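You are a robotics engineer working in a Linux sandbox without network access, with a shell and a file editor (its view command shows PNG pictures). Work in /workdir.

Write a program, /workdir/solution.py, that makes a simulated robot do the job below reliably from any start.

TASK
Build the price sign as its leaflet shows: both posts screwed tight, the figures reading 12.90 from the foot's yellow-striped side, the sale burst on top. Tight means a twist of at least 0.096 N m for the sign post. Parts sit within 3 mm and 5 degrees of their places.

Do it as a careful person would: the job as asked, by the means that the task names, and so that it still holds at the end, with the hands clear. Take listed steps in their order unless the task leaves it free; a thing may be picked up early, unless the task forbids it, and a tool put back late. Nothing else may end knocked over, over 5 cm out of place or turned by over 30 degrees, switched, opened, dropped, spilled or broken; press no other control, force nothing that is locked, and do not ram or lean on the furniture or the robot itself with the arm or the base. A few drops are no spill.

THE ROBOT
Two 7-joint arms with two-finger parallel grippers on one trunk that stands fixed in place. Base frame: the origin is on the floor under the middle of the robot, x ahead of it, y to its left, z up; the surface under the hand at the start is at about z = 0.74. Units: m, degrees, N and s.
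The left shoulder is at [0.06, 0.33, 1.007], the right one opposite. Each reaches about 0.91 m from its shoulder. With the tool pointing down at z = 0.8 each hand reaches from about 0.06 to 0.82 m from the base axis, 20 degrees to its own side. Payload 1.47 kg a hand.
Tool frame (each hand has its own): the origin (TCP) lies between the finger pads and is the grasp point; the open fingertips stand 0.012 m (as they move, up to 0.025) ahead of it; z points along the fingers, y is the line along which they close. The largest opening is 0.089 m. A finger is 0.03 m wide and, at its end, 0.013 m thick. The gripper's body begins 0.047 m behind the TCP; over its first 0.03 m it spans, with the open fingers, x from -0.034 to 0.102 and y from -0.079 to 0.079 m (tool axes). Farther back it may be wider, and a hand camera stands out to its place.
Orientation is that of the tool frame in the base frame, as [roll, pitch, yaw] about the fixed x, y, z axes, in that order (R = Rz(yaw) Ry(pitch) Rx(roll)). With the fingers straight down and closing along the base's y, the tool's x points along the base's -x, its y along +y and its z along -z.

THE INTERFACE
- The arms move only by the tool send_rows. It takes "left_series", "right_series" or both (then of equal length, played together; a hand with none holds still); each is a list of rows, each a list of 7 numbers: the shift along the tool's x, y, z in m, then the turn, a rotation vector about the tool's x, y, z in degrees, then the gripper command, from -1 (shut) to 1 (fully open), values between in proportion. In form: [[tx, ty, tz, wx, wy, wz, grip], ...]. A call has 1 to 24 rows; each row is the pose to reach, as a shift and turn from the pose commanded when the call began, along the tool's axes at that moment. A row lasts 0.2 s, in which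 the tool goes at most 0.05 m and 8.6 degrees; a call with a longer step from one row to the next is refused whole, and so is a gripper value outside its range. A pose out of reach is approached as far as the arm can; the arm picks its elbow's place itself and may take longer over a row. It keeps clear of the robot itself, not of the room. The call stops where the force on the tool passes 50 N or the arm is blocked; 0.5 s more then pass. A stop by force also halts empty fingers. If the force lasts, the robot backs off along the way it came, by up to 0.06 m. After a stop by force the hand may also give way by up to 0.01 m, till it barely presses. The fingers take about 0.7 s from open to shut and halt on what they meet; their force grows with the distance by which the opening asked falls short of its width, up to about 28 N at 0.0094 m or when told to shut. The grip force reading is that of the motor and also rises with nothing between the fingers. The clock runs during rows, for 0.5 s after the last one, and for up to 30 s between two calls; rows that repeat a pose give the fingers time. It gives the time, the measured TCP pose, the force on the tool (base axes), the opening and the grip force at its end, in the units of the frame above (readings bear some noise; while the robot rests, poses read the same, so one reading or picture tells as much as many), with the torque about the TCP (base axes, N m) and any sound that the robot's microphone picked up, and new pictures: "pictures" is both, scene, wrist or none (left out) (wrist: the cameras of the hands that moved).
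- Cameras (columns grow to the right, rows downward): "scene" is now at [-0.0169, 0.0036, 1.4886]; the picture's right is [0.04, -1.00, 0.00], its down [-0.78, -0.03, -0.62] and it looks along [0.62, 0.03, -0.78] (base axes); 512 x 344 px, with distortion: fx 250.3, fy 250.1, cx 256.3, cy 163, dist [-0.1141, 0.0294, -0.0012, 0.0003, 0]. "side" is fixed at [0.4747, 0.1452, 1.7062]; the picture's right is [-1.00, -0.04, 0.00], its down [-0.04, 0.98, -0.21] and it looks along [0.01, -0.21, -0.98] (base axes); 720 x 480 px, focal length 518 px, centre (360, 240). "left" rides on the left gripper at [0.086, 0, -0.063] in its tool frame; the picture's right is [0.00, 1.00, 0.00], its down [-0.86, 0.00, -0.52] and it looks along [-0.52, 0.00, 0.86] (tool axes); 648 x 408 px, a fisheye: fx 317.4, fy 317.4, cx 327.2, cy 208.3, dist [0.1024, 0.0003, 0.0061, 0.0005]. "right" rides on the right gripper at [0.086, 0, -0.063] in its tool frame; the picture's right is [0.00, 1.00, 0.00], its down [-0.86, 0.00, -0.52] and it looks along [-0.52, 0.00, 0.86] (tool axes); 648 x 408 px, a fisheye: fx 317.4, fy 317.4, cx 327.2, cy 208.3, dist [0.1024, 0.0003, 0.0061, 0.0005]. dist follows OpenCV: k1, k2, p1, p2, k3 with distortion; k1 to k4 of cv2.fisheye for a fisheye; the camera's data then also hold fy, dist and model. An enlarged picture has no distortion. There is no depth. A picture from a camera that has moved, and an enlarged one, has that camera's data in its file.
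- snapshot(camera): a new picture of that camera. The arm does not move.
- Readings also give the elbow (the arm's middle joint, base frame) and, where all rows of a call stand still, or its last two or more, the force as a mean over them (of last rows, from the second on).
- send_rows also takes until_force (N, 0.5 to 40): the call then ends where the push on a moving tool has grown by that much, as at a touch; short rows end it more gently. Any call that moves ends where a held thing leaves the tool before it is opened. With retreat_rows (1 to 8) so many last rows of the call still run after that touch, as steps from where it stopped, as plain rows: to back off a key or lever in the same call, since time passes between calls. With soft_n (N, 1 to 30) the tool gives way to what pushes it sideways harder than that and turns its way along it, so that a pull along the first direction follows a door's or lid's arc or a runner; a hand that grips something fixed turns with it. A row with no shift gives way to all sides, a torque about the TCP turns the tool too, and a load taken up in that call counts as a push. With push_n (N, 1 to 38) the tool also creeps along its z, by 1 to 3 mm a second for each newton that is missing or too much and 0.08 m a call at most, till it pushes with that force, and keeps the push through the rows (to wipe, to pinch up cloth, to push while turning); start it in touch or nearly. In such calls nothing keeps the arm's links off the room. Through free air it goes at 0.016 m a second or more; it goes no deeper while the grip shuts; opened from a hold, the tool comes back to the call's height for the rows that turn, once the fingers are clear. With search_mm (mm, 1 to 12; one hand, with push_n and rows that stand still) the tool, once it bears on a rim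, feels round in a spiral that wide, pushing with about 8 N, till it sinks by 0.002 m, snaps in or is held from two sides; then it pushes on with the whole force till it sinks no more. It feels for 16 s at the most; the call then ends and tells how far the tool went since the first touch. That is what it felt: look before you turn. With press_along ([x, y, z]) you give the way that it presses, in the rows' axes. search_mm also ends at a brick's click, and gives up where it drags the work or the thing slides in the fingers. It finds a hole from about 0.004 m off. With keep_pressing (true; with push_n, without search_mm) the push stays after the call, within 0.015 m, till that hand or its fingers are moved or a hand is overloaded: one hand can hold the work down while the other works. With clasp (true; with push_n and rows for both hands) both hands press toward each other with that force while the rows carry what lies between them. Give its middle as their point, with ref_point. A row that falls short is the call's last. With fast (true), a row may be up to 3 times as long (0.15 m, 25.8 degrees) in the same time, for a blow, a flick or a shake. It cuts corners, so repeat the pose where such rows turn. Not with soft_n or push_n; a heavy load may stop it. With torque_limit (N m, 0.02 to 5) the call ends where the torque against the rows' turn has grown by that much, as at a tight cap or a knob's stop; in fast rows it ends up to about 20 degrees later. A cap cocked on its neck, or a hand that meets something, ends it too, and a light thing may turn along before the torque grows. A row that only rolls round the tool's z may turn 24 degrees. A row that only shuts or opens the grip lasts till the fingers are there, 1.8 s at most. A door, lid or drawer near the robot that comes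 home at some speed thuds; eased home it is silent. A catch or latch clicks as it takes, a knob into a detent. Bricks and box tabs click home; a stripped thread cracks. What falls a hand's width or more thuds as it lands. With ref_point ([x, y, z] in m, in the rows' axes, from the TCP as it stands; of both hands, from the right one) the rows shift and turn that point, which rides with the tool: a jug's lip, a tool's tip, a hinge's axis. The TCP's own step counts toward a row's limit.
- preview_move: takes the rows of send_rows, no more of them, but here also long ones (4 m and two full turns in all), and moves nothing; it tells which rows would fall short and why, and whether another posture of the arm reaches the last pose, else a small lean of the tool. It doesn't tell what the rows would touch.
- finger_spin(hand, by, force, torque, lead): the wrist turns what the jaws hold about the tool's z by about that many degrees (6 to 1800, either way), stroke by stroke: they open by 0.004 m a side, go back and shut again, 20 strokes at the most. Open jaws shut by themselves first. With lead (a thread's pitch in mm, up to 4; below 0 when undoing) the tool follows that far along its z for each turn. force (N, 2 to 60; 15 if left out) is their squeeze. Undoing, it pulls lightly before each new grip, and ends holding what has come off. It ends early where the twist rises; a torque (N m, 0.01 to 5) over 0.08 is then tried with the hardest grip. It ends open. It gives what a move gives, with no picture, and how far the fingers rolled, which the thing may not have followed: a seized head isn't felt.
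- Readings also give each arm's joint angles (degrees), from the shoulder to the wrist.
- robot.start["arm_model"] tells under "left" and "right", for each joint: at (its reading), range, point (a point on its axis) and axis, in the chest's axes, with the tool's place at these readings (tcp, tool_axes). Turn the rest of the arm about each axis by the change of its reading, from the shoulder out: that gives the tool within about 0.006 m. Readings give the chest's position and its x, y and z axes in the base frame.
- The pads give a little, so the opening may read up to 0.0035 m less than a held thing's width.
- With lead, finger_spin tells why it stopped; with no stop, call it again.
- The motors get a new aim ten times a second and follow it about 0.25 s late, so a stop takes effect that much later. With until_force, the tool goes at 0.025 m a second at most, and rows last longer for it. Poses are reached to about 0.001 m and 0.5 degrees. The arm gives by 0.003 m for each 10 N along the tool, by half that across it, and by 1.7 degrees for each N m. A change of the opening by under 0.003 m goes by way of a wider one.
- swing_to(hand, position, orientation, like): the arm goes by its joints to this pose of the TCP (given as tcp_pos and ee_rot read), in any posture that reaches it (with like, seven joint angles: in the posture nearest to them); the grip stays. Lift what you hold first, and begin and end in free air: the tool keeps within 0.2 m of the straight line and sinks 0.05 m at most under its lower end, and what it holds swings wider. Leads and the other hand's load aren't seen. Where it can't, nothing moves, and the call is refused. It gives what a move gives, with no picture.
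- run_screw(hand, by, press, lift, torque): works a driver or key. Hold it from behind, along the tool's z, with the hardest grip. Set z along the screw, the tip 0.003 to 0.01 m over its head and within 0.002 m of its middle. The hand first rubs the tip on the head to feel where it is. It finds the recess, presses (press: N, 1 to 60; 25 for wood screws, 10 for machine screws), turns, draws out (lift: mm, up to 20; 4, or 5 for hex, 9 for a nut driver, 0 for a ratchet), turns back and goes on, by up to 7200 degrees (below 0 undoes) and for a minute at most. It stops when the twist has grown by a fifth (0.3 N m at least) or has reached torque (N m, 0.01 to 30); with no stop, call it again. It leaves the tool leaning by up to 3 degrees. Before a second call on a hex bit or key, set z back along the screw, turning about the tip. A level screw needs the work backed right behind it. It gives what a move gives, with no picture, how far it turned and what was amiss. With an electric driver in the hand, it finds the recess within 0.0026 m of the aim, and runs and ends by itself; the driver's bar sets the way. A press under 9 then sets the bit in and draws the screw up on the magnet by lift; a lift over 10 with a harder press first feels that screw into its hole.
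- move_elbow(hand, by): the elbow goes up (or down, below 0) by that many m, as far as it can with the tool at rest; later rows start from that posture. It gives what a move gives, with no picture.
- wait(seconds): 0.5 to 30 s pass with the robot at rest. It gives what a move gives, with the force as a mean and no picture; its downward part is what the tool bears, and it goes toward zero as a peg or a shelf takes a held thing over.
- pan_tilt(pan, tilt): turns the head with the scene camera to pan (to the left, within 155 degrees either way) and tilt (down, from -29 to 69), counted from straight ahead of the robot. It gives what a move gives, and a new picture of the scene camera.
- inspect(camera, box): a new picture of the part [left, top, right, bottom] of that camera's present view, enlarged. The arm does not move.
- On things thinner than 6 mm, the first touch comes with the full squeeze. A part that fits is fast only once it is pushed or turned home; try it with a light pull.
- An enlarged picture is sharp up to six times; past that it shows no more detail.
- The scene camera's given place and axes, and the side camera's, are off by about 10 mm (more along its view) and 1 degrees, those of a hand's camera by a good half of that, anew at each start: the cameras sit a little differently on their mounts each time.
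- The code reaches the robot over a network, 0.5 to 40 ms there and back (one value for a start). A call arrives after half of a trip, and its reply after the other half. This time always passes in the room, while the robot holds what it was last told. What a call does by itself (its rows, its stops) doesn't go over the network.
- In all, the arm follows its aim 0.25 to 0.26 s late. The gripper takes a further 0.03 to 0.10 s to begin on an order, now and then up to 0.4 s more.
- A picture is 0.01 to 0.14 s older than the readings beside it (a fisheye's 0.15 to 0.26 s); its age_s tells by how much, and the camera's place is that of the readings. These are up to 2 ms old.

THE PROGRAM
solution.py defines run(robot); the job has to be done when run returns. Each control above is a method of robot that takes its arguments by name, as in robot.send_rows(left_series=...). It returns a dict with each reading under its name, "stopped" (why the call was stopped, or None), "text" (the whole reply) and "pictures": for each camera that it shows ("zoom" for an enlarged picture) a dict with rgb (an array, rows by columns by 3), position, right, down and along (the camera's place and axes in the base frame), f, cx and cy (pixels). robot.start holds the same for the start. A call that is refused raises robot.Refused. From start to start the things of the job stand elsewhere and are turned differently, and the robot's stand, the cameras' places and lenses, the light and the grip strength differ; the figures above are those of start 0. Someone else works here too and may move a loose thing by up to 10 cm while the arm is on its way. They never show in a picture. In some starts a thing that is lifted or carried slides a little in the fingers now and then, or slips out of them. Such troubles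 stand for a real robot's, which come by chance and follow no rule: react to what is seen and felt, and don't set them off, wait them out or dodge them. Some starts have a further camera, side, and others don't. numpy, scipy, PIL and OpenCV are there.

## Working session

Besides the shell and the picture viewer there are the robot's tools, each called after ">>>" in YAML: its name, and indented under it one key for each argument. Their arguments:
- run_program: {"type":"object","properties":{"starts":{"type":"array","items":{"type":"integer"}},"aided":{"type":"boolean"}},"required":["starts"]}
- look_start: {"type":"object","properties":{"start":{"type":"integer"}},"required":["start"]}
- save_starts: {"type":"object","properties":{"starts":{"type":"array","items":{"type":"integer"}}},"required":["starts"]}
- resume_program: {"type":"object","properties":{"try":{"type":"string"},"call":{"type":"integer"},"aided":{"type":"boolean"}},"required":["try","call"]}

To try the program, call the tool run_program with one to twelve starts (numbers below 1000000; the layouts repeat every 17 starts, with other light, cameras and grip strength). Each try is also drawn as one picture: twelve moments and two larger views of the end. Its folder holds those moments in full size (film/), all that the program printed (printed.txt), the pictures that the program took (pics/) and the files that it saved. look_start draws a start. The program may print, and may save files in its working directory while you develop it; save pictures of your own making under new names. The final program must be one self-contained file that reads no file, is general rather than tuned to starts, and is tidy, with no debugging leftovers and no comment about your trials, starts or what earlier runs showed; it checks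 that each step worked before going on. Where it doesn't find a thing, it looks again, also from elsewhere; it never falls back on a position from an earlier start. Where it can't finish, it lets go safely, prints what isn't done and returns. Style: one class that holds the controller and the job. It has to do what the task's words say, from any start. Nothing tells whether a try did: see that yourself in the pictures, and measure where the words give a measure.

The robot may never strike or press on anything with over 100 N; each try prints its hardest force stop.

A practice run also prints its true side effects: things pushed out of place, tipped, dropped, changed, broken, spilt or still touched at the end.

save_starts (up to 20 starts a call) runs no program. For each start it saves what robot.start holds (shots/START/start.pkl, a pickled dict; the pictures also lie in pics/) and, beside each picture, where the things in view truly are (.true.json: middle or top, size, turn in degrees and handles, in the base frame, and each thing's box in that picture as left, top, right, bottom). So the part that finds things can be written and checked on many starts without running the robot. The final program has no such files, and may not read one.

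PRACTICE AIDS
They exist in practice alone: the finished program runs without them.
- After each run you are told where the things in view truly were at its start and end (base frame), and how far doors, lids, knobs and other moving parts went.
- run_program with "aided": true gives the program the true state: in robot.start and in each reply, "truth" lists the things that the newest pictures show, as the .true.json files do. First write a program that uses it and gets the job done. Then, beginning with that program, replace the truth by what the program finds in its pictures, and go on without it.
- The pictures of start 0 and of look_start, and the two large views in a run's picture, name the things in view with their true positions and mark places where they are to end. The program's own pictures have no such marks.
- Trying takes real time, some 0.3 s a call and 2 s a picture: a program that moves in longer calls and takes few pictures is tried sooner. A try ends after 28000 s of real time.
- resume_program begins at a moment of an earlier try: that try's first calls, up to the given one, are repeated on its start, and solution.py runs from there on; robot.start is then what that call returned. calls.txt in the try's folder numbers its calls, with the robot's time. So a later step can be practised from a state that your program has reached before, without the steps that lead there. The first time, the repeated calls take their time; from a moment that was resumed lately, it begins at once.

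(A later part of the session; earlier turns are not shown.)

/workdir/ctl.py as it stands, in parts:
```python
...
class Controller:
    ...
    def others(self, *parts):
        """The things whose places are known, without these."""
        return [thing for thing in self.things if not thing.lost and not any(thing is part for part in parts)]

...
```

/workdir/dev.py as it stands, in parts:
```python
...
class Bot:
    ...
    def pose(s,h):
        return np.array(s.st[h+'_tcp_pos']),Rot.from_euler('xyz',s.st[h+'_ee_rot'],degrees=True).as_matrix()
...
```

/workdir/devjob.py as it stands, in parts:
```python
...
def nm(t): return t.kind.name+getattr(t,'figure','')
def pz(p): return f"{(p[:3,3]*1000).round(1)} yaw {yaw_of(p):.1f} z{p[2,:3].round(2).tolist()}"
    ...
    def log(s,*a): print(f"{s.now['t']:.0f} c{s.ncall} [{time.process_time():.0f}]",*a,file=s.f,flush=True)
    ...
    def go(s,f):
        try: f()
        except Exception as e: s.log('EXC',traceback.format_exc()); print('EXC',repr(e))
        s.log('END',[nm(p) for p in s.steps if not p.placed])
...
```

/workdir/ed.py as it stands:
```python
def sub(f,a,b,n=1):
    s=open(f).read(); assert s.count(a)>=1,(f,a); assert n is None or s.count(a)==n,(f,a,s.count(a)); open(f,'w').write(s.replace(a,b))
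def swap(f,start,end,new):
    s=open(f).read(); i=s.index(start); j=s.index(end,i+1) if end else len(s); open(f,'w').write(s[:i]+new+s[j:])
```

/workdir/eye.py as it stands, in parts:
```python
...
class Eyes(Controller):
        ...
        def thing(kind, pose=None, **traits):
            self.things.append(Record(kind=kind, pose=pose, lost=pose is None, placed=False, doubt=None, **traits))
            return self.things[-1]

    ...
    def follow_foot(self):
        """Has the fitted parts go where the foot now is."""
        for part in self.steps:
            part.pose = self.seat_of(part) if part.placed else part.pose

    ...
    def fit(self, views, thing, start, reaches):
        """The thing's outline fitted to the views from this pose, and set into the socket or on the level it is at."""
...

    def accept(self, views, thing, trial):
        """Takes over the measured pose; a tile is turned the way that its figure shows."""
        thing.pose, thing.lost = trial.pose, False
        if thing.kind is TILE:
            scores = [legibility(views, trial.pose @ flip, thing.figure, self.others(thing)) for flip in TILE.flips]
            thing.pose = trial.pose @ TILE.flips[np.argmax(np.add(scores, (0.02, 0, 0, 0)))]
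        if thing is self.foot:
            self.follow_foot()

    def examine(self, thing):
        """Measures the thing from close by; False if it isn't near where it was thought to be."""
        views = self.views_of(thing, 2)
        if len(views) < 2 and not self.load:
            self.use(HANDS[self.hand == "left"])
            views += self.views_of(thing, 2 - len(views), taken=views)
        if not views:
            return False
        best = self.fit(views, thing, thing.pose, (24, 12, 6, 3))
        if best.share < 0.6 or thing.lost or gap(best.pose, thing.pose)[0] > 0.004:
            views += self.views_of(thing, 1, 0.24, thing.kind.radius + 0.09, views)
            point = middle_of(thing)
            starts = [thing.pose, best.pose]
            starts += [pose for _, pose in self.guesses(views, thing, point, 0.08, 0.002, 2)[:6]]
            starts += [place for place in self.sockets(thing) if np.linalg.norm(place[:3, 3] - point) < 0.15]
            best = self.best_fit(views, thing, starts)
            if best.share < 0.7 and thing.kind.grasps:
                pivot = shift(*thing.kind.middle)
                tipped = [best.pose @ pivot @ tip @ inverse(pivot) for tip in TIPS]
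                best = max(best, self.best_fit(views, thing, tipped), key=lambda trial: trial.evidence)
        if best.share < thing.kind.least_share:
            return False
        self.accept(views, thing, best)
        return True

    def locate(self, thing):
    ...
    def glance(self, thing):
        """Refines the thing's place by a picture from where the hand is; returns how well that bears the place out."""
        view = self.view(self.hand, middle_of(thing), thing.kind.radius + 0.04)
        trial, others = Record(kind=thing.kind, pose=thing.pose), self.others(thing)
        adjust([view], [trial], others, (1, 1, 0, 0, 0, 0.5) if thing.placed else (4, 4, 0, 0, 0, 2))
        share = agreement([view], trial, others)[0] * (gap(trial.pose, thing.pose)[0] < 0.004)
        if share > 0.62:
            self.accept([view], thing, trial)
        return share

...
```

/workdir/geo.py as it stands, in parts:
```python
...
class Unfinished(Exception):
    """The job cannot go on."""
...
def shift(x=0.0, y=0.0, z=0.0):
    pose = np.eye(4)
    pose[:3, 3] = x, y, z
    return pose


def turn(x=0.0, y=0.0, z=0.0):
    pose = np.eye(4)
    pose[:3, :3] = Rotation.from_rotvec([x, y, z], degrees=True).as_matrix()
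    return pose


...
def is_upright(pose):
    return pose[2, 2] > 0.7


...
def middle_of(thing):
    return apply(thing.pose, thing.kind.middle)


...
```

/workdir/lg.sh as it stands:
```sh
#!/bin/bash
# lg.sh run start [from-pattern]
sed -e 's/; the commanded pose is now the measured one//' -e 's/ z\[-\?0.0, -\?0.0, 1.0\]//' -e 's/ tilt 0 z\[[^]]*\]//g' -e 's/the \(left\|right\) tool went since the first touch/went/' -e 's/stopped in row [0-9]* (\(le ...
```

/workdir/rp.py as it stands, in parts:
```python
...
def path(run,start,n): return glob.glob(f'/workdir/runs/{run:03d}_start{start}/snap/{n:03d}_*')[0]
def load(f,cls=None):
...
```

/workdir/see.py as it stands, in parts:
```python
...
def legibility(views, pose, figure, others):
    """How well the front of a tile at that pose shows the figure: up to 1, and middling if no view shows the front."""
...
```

```bash
cd /workdir; ./lg.sh 34 1010 210 | grep -v "route (" | head -120
```

```text
994 c27 [5] likely tile1 [(0.74, [638, -225, 768]), (0.56, [720, 364, 742])]
1012 c36 [7] exam 1 tile1 l True 3 share 0.95 [ 625.6 -219.9 804. ] yaw 135.0 z[-0.0, 0.01, -1.0] | err [-278.779 261.143 -98. ] -77.0 tilt 9 z[0.843, 0.904] <<<<<
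1018 c58 [11] likely tile2 [(0.56, [720, 364, 742]), (0.46, [695, 353, 768])]
1033 c68 [13] exam 2 tile2 l False 3 share 0.00 [697.8 346.5 742.2] yaw 127.5 z[0.0, 1.0, 0.0] | err [ 95. 583.5 -33.75] 172.5 <<<<<
1042 c77 [15] exam 3 tile2 l True 3 share 0.56 [622.4 258.5 727.9] yaw 2.7 z[-0.26, -0.16, 0.95] | err [ 26.765 482.77 -21.4 ] 47.7 <<<<<
1042 c78 [15] ! swing_to ['heard: thud']
1068 c91 [18] exam 4 foot l True 3 share 0.65 [632.9 102.4 740. ] yaw -60.7 | err [-0.444 0.082 0.5 ] 0.3
1083 c100 [23] exam 5 rail l True 3 share 0.61 [529.7 110.9 766.8] yaw 158.7 z[-0.0, 1.0, -0.0] | err [ 3.798 11.098 -0.196] -0.3 tilt 91 z[0.753, 0.78] <<<<<
1106 c109 [34] exam 6 rail l True 3 share 0.86 [540.6 136.4 766.8] yaw -21.5 z[0.0, 1.0, -0.0] | err [ 0.46 0.251 -0.199] -0.5 tilt 91 z[0.753, 0.78]
1106 c109 [41] TAKE rail left cost 17.2 rest [ 440. -120. 740.] yaw 135.0 side lean 70
1120 c113 [41] conf 7 rail None share 0.86 moved 1.4 2.0 | err [ 2.313 -0.632 -0.199] 1.5 tilt 91 z[0.753, 0.78]
1129 c121 [41] MISHAP the fingers missed the rail
1143 c131 [42] exam 8 foot l True 2 share 0.80 [632.6 101.9 740. ] yaw -60.6 | err [-0.15 -0.42 0.5 ] 0.4
1169 c142 [52] exam 9 rail r True 3 share 0.80 [546.1 145.1 766.8] yaw -9.9 z[0.0, 1.0, -0.0] | err [-0.256 -0.063 -0.199] 0.1 tilt 91 z[0.753, 0.781]
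1169 c142 [58] TAKE rail right cost 17.6 rest [560. 0. 740.] yaw 135.0 side lean 62
1183 c146 [59] conf 10 rail None share 0.88 moved 1.9 2.4 | err [ 2.394 0.35 -0.199] 2.5 tilt 91 z[0.753, 0.781]
1192 c153 [59] ! REFUSED swing_to it found no way there; nothing moved
1201 c158 [60] gauge 11 rail False share 0.39 [0. 0. 0.] [-0. -0. 0.] | err [-0.855 -0.772 0.73 ] -1.8 tilt 2 z[0.78, 0.822]
1211 c165 [60] touch 25.9 above aim
1211 c165 [60] lower rail True off [-0.835 0.365 0.863]
1229 c176 [61] exam 12 rail l True 2 share 0.88 [559.7 -1.5 740. ] yaw 136.1 | err [-0.093 0.555 0.5 ] 0.1
1229 c176 [61] TAKE rail left cost 0.0 final firm lean 0
1235 c180 [61] conf 13 rail None share 0.96 moved 0.1 0.1 | err [-0.086 0.428 0.5 ] -0.0
1252 c193 [61] conf 14 foot None share 0.91 moved 0.1 0.0 | err [-0.189 -0.354 0.5 ] 0.4
1252 c194 [62] gauge 15 rail True share 0.93 [-0.083 -0. -1.209] [-0. -0.138 -0. ] | err [ 0.296 0.474 -0.41 ] 0.3
1261 c200 [62] touch 25.3 above aim
1261 c200 [62] lower rail True off [-0.264 0.501 0.291]
1274 c210 [63] exam 16 rail l True 2 share 0.97 [632.8 102.6 827. ] yaw -60.3 | err [ 0.296 -0.375 -0.5 ] -0.3
1274 c210 [63] PLACED rail
1293 c219 [65] exam 17 tile1 r True 2 share 0.93 [ 625.5 -219.8 804. ] yaw 135.0 z[-0.0, 0.0, -1.0] | err [-219.289 166.415 23. ] -16.0 tilt 106 z[0.74, 0.767] <<<<<
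1293 c219 [67] TAKE tile1 right cost 31.9 rest [ 712.7 -193. 742.2] yaw -165.0 z[0.0, -1.0, 0.0] side lean 120
1321 c237 [68] gauge 18 tile1 True share 0.73 [0. 0.08 0.036] [ 0.15 -0. -0. ] | err [ 131.3 -275.116 32.86 ] 44.3 tilt 106 z[0.74, 0.767] <<<<<
1329 c243 [68] touch 25.7 above aim
1329 c243 [68] lower tile1 True off [-0.065 -0.694 -0.463]
1345 c254 [70] exam 19 tile1 r True 2 share 0.86 [ 712.3 -191.6 742.3] yaw 14.7 z[-0.0, 1.0, 0.0] | err [ 131.454 -271.671 -10.75 ] -136.3 tilt 106 z[0.74, 0.767] <<<<<
1345 c254 [72] TAKE tile1 right cost 15.3 rest [ 625.5 -219.4 748. ] yaw 135.0 side lean 60
1367 c268 [73] gauge 20 tile1 True share 0.90 [ 0. -0.685 0.123] [-0.96 -0. 0. ] | err [-219.477 165.539 67.919] -16.1 tilt 106 z[0.74, 0.767] <<<<<
1374 c274 [73] touch 39.3 above aim
1376 c275 [73] touch 25.8 above aim
1376 c275 [73] lower tile1 True off [-1.327 -0.086 0.829]
1397 c286 [74] exam 21 tile1 l True 2 share 0.87 [ 626.5 -219.7 804. ] yaw 135.0 z[-0.0, -0.01, -1.0] | err [-219.938 166.029 22.998] -16.0 tilt 106 z[0.74, 0.767] <<<<<
1402 c288 [75] TAKE tile1 right cost 31.8 rest [ 712.7 -193. 742.2] yaw -165.0 z[0.0, -1.0, 0.0] side lean 120
1425 c304 [76] gauge 22 tile1 True share 0.56 [ 0. -1.512 -0.177] [-0.897 -0. -0. ] | err [ 132.965 -275.093 35.629] 43.9 tilt 106 z[0.74, 0.767] <<<<<
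1434 c311 [76] touch 27.0 above aim
1434 c311 [76] lower tile1 True off [ 0.444 -1.988 -0.258]
1451 c322 [79] exam 23 tile1 r True 2 share 0.81 [ 712.6 -193.6 742.3] yaw 14.4 z[-0.0, 1.0, 0.0] | err [ 131.557 -273.688 -10.75 ] -136.6 tilt 106 z[0.74, 0.767] <<<<<
1451 c322 [80] TAKE tile1 right cost 15.3 rest [ 625.5 -219.4 748. ] yaw 135.0 side lean 60
1470 c334 [81] gauge 24 tile1 True share 0.94 [ 0. -0.895 -0.55 ] [-0.963 0. 0. ] | err [-218.844 165.758 67.292] -16.0 tilt 106 z[0.74, 0.767] <<<<<
1478 c339 [81] touch 25.8 above aim
1478 c339 [81] lower tile1 True off [-0.69 0.495 0.751]
1499 c350 [82] exam 25 tile1 l True 2 share 0.92 [ 625.7 -220. 804. ] yaw 135.0 z[-0.0, -0.01, -1.0] | err [-219.559 166.67 23.001] -16.0 tilt 106 z[0.74, 0.767] <<<<<
1504 c352 [83] TAKE tile1 right cost 31.8 rest [ 712.7 -193. 742.2] yaw -165.0 z[0.0, -1.0, 0.0] side lean 120
1523 c364 [84] gauge 26 tile1 True share 0.70 [ 0. -1.194 -0.19 ] [-0.903 -0. -0. ] | err [ 132.329 -271.527 35.02 ] 44.0 tilt 106 z[0.74, 0.767] <<<<<
1532 c372 [84] touch 26.7 above aim
1532 c372 [84] lower tile1 True off [ 0.469 -1.669 -0.167]
1548 c383 [86] exam 27 tile1 r True 2 share 0.82 [ 712.1 -192.5 742.3] yaw 14.4 z[-0.0, 1.0, -0.0] | err [ 131.087 -272.598 -10.75 ] -136.6 tilt 106 z[0.74, 0.767] <<<<<
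1548 c383 [87] TAKE tile1 right cost 15.3 rest [ 625.5 -219.4 748. ] yaw 135.0 side lean 60
1571 c398 [88] gauge 28 tile1 True share 0.94 [ 0. -0.993 -0.179] [-1.093 0. 0. ] | err [-218.612 166.585 68.116] -15.8 tilt 106 z[0.74, 0.767] <<<<<
1580 c406 [88] touch 33.4 above aim
1582 c407 [88] touch 25.1 above aim
1582 c407 [88] lower tile1 True off [-0.832 0.211 0.062]
1602 c418 [89] exam 29 tile1 l True 2 share 0.90 [ 626.4 -219.9 804. ] yaw 135.0 z[-0.0, -0.01, -1.0] | err [-220.003 166.162 22.999] -16.0 tilt 106 z[0.74, 0.767] <<<<<
1608 c420 [90] TAKE tile1 right cost 31.8 rest [ 712.7 -193. 742.2] yaw -165.0 z[0.0, -1.0, 0.0] side lean 120
1631 c437 [91] gauge 30 tile1 True share 0.66 [ 0. -0.561 -0.014] [-0.115 -0. -0. ] | err [ 130.991 -271.914 34.601] 44.2 tilt 106 z[0.74, 0.767] <<<<<
1640 c445 [91] touch 26.4 above aim
1640 c445 [91] lower tile1 True off [-0.555 -1.385 -0.677]
1656 c456 [92] exam 31 tile1 r True 2 share 0.83 [ 713.3 -192.2 742.3] yaw 13.7 z[-0.0, 1.0, -0.0] | err [ 131.972 -272.357 -10.75 ] -137.3 tilt 106 z[0.74, 0.767] <<<<<
1656 c456 [94] TAKE tile1 right cost 15.2 rest [ 625.5 -219.4 748. ] yaw 135.0 side lean 60
1676 c468 [95] gauge 32 tile1 True share 0.93 [ 0. -0.736 -0.257] [-0.694 0. 0. ] | err [-218.787 165.38 67.742] -16.1 tilt 106 z[0.74, 0.767] <<<<<
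1686 c476 [95] touch 28.4 above aim
1687 c477 [95] touch 25.5 above aim
1687 c477 [95] lower tile1 True off [ 0.087 -0.486 0.47 ]
1708 c488 [95] exam 33 tile1 l True 2 share 0.94 [ 625.7 -219.4 804. ] yaw 135.0 z[-0.0, -0.01, -1.0] | err [-219.21 166.326 23. ] -16.0 tilt 106 z[0.74, 0.767] <<<<<
1714 c490 [98] TAKE tile1 right cost 31.8 rest [ 712.7 -193. 742.2] yaw -165.0 z[0.0, -1.0, 0.0] side lean 120
1727 c500 [98] ! send_rows ['heard: thud']
1729 c500 [98] MISHAP the tile slipped out of the fingers
1737 c525 [103] likely tile1 [(0.88, [587, -238, 758]), (0.75, [583, 53, 758])]
1754 c535 [105] exam 34 tile1 r True 3 share 0.90 [ 574.2 -259.9 741.8] yaw 133.7 z[0.01, 0.98, 0.17] | err [ 6.159 -293.868 -6.347] -17.3 tilt 106 z[0.74, 0.767] <<<<<
1765 c541 [105] exam 35 foot r True 2 share 0.87 [632.7 102.2 740. ] yaw -60.5 | err [-0.288 -0.175 0.5 ] 0.5
1771 c547 [106] exam 36 rail r True 2 share 0.93 [633. 102.8 827. ] yaw -60.3 | err [ 0.159 -0.134 -0.5 ] -0.3
1771 c547 [106] PLACED rail
1780 c553 [108] exam 37 tile1 r True 2 share 0.90 [ 574.5 -259.9 742.2] yaw 133.8 z[0.0, 0.99, 0.16] | err [ 6.502 -293.726 -6.299] -17.2 tilt 106 z[0.74, 0.767] <<<<<
1780 c553 [110] TAKE tile1 right cost 16.4 rest [ 625.5 -219.4 748. ] yaw 135.0 side lean 70
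1811 c571 [111] gauge 38 tile1 True share 0.85 [-0. -0.921 -2.268] [-1.681 0. 0. ] | err [-218.477 167.905 66.963] -15.8 tilt 106 z[0.74, 0.767] <<<<<
1817 c575 [111] touch 37.1 above aim
1818 c576 [111] touch 33.3 above aim
1818 c576 [111] lower tile1 True off [-0.056 -1.084 8.262]
1839 c587 [112] exam 39 tile1 l True 2 share 0.90 [ 625.5 -220.2 804. ] yaw -45.0 z[0.0, 0.0, -1.0] | err [ 219.556 -166.934 22.999] 164.0 tilt 106 z[0.74, 0.767] <<<<<
1844 c589 [114] TAKE tile1 right cost 31.8 rest [ 712.7 -193. 742.2] yaw 15.0 z[0.0, 1.0, 0.0] side lean 120
1868 c606 [114] gauge 40 tile1 True share 0.66 [-0. -0.4 0.174] [-0.73 0. -0. ] | err [ 134.296 -273.7 33.714] -135.7 tilt 106 z[0.74, 0.767] <<<<<
1874 c611 [114] touch 26.5 above aim
1874 c611 [114] lower tile1 True off [-0.488 1.485 -0.843]
1891 c622 [117] exam 41 tile1 r True 2 share 0.86 [ 712.1 -192.1 742.3] yaw 14.8 z[-0.0, 1.0, -0.0] | err [ 131.212 -272.125 -10.75 ] -136.2 tilt 106 z[0.74, 0.767] <<<<<
1891 c622 [118] TAKE tile1 right cost 15.3 rest [ 625.5 -219.4 748. ] yaw 135.0 side lean 60
1907 c634 [118] ! swing_to ['stopped (right hand): the held thing left the tool']
1911 c634 [118] MISHAP the tile slipped out of the fingers
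1920 c659 [122] likely tile1 [(0.91, [705, -180, 742]), (0.77, [674, -172, 774])]
1941 c669 [124] exam 42 tile1 r True 3 share 0.82 [ 685.7 -200.5 742.3] yaw 140.0 z[0.0, 1.0, -0.0] | err [ 115.712 -232.034 -10.75 ] -11.0 tilt 106 z[0.74, 0.767] <<<<<
1953 c676 [124] exam 43 foot r True 2 share 0.88 [632.5 102.4 740. ] yaw -60.5 | err [-0.601 -0.266 0.5 ] 0.5
1962 c682 [125] exam 44 rail r True 2 share 0.96 [633. 102.6 827. ] yaw -60.3 | err [ 0.327 -0.211 -0.5 ] -0.3
1962 c682 [125] PLACED rail
1972 c688 [127] exam 45 tile1 r True 2 share 0.84 [ 685.5 -199.9 742.3] yaw 140.0 z[0.0, 1.0, -0.0] | err [ 115.493 -231.479 -10.75 ] -11.0 tilt 106 z[0.74, 0.767] <<<<<
1972 c688 [128] TAKE tile1 right cost 28.2 rest [ 672.7 -173. 742.2] yaw 15.0 z[0.0, 1.0, 0.0] side lean 90
1996 c703 [129] gauge 46 tile1 True share 0.93 [0. 0.81 0.159] [ 0.945 -0. 0. ] | err [ 90.978 -254.84 35.54 ] -136.1 tilt 106 z[0.74, 0.767] <<<<<
2005 c710 [129] touch 25.7 above aim
2005 c710 [129] lower tile1 True off [ 0.679 0.695 -0.84 ]
2012 c715 [129] END ['tile1', 'tile2', 'tile9', 'tile0', 'burst']
```

View /workdir/runs/034_start1010/film.png

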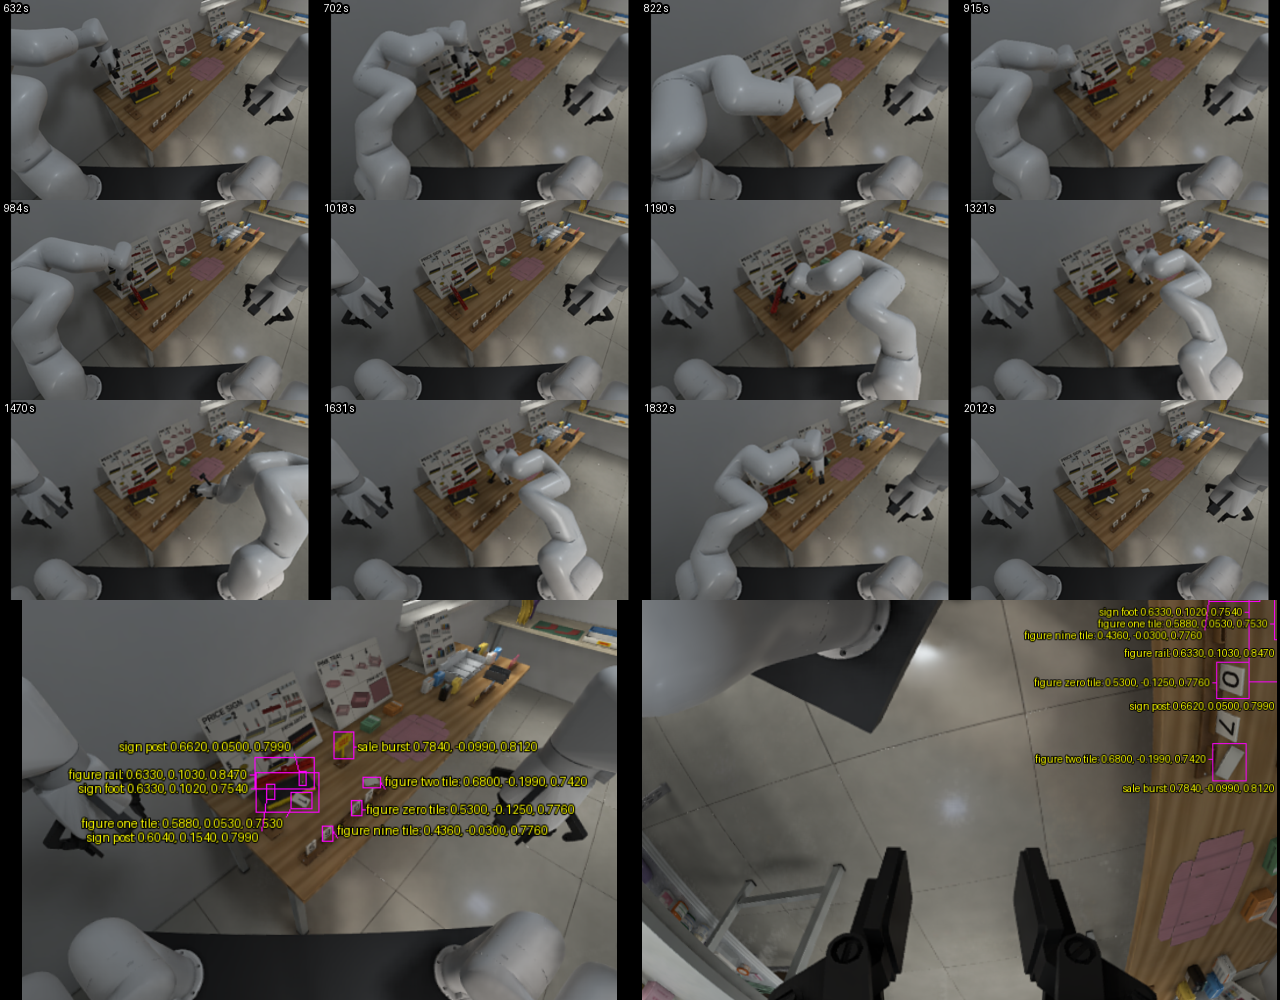

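```bash
cd /workdir && cat > t13.py <<'EOF'
from feas import *
from multiprocessing import Pool
def one(f):
    j,t,vs=load(f,J)
    if not vs or t.kind is not TILE: return None
    k=f'figure {NAMES[t.figure]} tile'; c=[x for x in (j.fresh or []) if x['name']==k]
    b=j.fit(vs,t,t.pose,(24,12,6,3))
    if b.share<.42: return None
    ok=bool(c) and np.linalg.norm(c[0]['centre']-middle_of(b))<.01
    tab={g:max(legibility(vs,b.pose@fl,g,j.others(t)) for fl in TILE.flips) for g in STROKES}
    own=tab.pop(t.figure); g=max(tab,key=tab.get)
    return f.split('/')[-3]+':'+f.split('/')[-1][:3],t.figure,ok,round(float(own),2),g,round(float(tab[g]),2)
fs=[f for r in ('029','030','034') for f in sorted(glob.glob(f'/workdir/runs/{r}_*/snap/*exam_tile*'))]
with Pool(4) as p: R=[r for r in p.map(one,fs) if r]
print(len(fs),len(R))
for r in sorted(R,key=lambda r:r[3]-r[5])[:40]: print(r)
print(np.percentile([r[3] for r in R if r[2]],[1,5,10,25,50,90]).round(2).tolist(),np.percentile([r[5] for r in R if r[2]],[50,90,99,100]).round(2).tolist())
EOF
nproc; python t13.py; cat t8.py | head -20
```

```text
2
440 375
('034_start1010:025', '1', np.False_, 0.29, '2', 0.91)
('034_start1010:017', '1', np.False_, 0.28, '2', 0.9)
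('034_start1010:021', '1', np.False_, 0.26, '2', 0.88)
('034_start1010:029', '1', np.False_, 0.26, '2', 0.86)
('034_start1010:033', '1', np.False_, 0.28, '2', 0.88)
('034_start1010:023', '1', np.False_, 0.4, '2', 0.93)
('034_start1010:031', '1', np.False_, 0.4, '2', 0.92)
('034_start1010:039', '1', np.False_, 0.28, '2', 0.8)
('034_start1010:027', '1', np.False_, 0.4, '2', 0.88)
('034_start1010:019', '1', np.False_, 0.4, '2', 0.86)
('029_start73:044', '1', np.True_, 0.4, '0', 0.4)
('029_start74:044', '1', np.True_, 0.4, '0', 0.4)
('029_start79:051', '1', np.True_, 0.4, '0', 0.4)
('029_start80:023', '1', np.True_, 0.4, '0', 0.4)
('030_start85:036', '9', np.True_, 0.4, '0', 0.4)
('030_start85:041', '9', np.True_, 0.4, '0', 0.4)
('030_start85:043', '9', np.True_, 0.4, '0', 0.4)
('030_start89:048', '0', np.True_, 0.4, '1', 0.4)
('030_start89:054', '0', np.True_, 0.4, '1', 0.4)
('030_start89:056', '0', np.True_, 0.4, '1', 0.4)
('030_start89:060', '0', np.True_, 0.4, '1', 0.4)
('030_start89:076', '9', np.True_, 0.4, '0', 0.4)
('030_start89:077', '0', np.True_, 0.4, '1', 0.4)
('030_start90:070', '1', np.True_, 0.4, '0', 0.4)
('030_start91:058', '1', np.True_, 0.4, '0', 0.4)
('030_start92:037', '9', np.True_, 0.4, '0', 0.4)
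('030_start92:042', '9', np.True_, 0.4, '0', 0.4)
('030_start92:043', '9', np.True_, 0.4, '0', 0.4)
('030_start92:045', '9', np.True_, 0.4, '0', 0.4)
('030_start95:057', '1', np.False_, 0.4, '0', 0.4)
('030_start95:060', '1', np.False_, 0.4, '0', 0.4)
('030_start95:063', '1', np.False_, 0.4, '0', 0.4)
('030_start95:066', '1', np.False_, 0.4, '0', 0.4)
('030_start95:069', '1', np.False_, 0.4, '0', 0.4)
('030_start95:072', '1', np.False_, 0.4, '0', 0.4)
('030_start95:075', '1', np.False_, 0.4, '0', 0.4)
('030_start95:078', '1', np.False_, 0.4, '0', 0.4)
('030_start95:081', '1', np.False_, 0.4, '0', 0.4)
('030_start95:084', '1', np.False_, 0.4, '0', 0.4)
('030_start95:090', '1', np.False_, 0.4, '0', 0.4)
[0.4, 0.4, 0.82, 0.86, 0.9, 0.95] [0.54, 0.7, 0.74, 0.75]
import glob,re,numpy as np
for f in sorted(glob.glob('runs/0[123]*/log.txt')):
    L=open(f).read().split('\n')
    for i,l in enumerate(L):
        m=re.search(r"SLIDE (\w+) +(?:BEHIND )?\('(\w+)', array\(\[(.*?)\]\), 'lean (\d+)'\) from \[(.*?)\]",l)
        if not m: continue
        way=np.array(m[3].split(','),float); fr=np.array(m[5].split(),float)
        prev=next((x for x in L[i::-1] if ' exam ' in x and m[1] in x and 'True' in x),None)
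        nxt=next((x for x in L[i:] if ' exam ' in x and m[1] in x and 'True' in x),None)
        tch=next((x for x in L[i+1:i+6] if 'touch' in x),'')
        if not nxt or not prev: print(f,'none');continue
        g=lambda x:np.array(re.search(r'share [\d.]+ \[(.*?)\]',x)[1].split(),float)
        print(f[5:-8],m[1],"B" if "BEHIND" in l else "top",'lean',m[4],'z',fr[2],'way',way[:2].round(),'moved',(g(nxt)-g(prev)).round(),tch[-22:])
```

```bash
cd /workdir && cat > e4.py <<'EOF'
from ed import *
swap('eye.py','    def accept(self','    def examine(self','''    def accept(self, views, thing, pose):
        """Takes over the measured pose; a tile's figure tells which way round it is, and whether it is another tile."""
        found = thing
        if thing.kind is TILE:
            readings = list(product(self.tiles.values(), TILE.flips))
            scores = [legibility(views, pose @ flip, tile.figure, self.others(thing))
                      + 0.35 * (tile is thing) + 0.02 * (flip is TILE.flips[0]) for tile, flip in readings]
            found, flip = readings[np.argmax(scores)]
            pose = pose @ flip
        if found is not thing:
            thing.pose, thing.lost, found.placed = found.pose, True, False
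        found.pose, found.lost = pose, False
        if thing is self.foot:
            self.follow_foot()

''')
sub('eye.py','''        if best.share < thing.kind.least_share:
            return False
        self.accept(views, thing, best)
        return True
''','''        if best.share < thing.kind.least_share:
            return False
        self.accept(views, thing, best.pose)
        return not thing.lost
''')
sub('eye.py','self.accept([view], thing, trial)','self.accept([view], thing, trial.pose)')
EOF
PYTHONPATH=. python e4.py && cat > t14.py <<'EOF'
from feas import *
for a in ((34,1010,17),(34,1010,19),(29,73,44),(29,74,26),(30,85,41)):
    j,t,vs=load(path(*a),J)
    if t.kind is not TILE: print('skip',a); continue
    b=j.fit(vs,t,t.pose,(24,12,6,3)); t0=time.time(); j.accept(vs,t,b.pose); print(a,t.figure,t.lost,{k:(x.lost,pz(x.pose)) for k,x in j.tiles.items() if k in '12' or x is t},round(time.time()-t0,2))
EOF
python t14.py; cat > slid.py <<'EOF'
"""practice harness: the whole job, with some parts gripped too high and askew, as if they had slid"""
from devjob import *
class Slid(Dev):
    def lay_out(s):
        super().lay_out(); n=int(os.getcwd().split('start')[-1]); s.rng=np.random.default_rng(n)
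        s.toslide=[s.steps[3+k] for k in s.rng.choice(4,3,replace=False)]+[s.burst]
    def grip(s,thing,grasp_at,width,opening):
        if any(p is thing for p in s.toslide) and is_upright(thing.pose):
            s.toslide=[p for p in s.toslide if p is not thing]; rng=s.rng
            dz=rng.uniform(.012,.030); a=rng.normal(0,7) if thing.kind is TILE else rng.normal(0,3); dx=rng.normal(0,.001)
            pad=shift(z=FINGERTIP-.01); at=grasp_at
            grasp_at=lambda:shift(z=dz)@at()@pad@turn(y=a)@shift(x=dx)@inverse(pad)
            s.log('SLID',nm(thing),'%.0f mm %.0f deg'%(dz*1000,a))
        return super().grip(thing,grasp_at,width,opening)
    def work(s):
        if s.ncall>1100: raise Unfinished('harness limit')
        return super().work()
EOF
cat > solution.py <<'EOF'
import sys; sys.path.insert(0,'/workdir')
from slid import *
def run(robot):
    d=Slid(robot); d.go(d.run)
EOF
python -c "import solution"
```

```text
(34, 1010, 17) 1 True {'1': (True, '[622.4 258.5 727.9] yaw 2.7 z[-0.26, -0.16, 0.95]'), '2': (False, '[ 625.7 -219.6  748. ] yaw -45.0 z[0.0, 0.0, 1.0]')} 0.31
(34, 1010, 19) 1 True {'1': (True, '[622.4 258.5 727.9] yaw 2.7 z[-0.26, -0.16, 0.95]'), '2': (False, '[ 726.6 -245.8  742.3] yaw 14.7 z[-0.0, -1.0, -0.0]')} 0.31
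(29, 73, 44) 1 False {'1': (False, '[652.8 -18.4 842. ] yaw 105.4 z[-0.0, 0.0, 1.0]'), '2': (False, '[642.2  24.4 842. ] yaw 105.1 z[0.0, -0.0, 1.0]')} 0.3
(29, 74, 26) 2 False {'1': (False, '[660.6  38.1 842. ] yaw 104.3 z[-0.0, -0.0, 1.0]'), '2': (False, '[649.7  80.4 842. ] yaw 104.3 z[-0.0, -0.0, 1.0]')} 0.31
(30, 85, 41) 9 False {'1': (False, '[597.5  53.  842. ] yaw 167.3 z[0.0, 0.01, 1.0]'), '2': (False, '[554.8  62.7 842. ] yaw 167.3 z[0.0, -0.0, 1.0]'), '9': (False, '[382.  -10.5 742.3] yaw 153.8 z[0.0, 1.0, -0.0]')} 0.3
```

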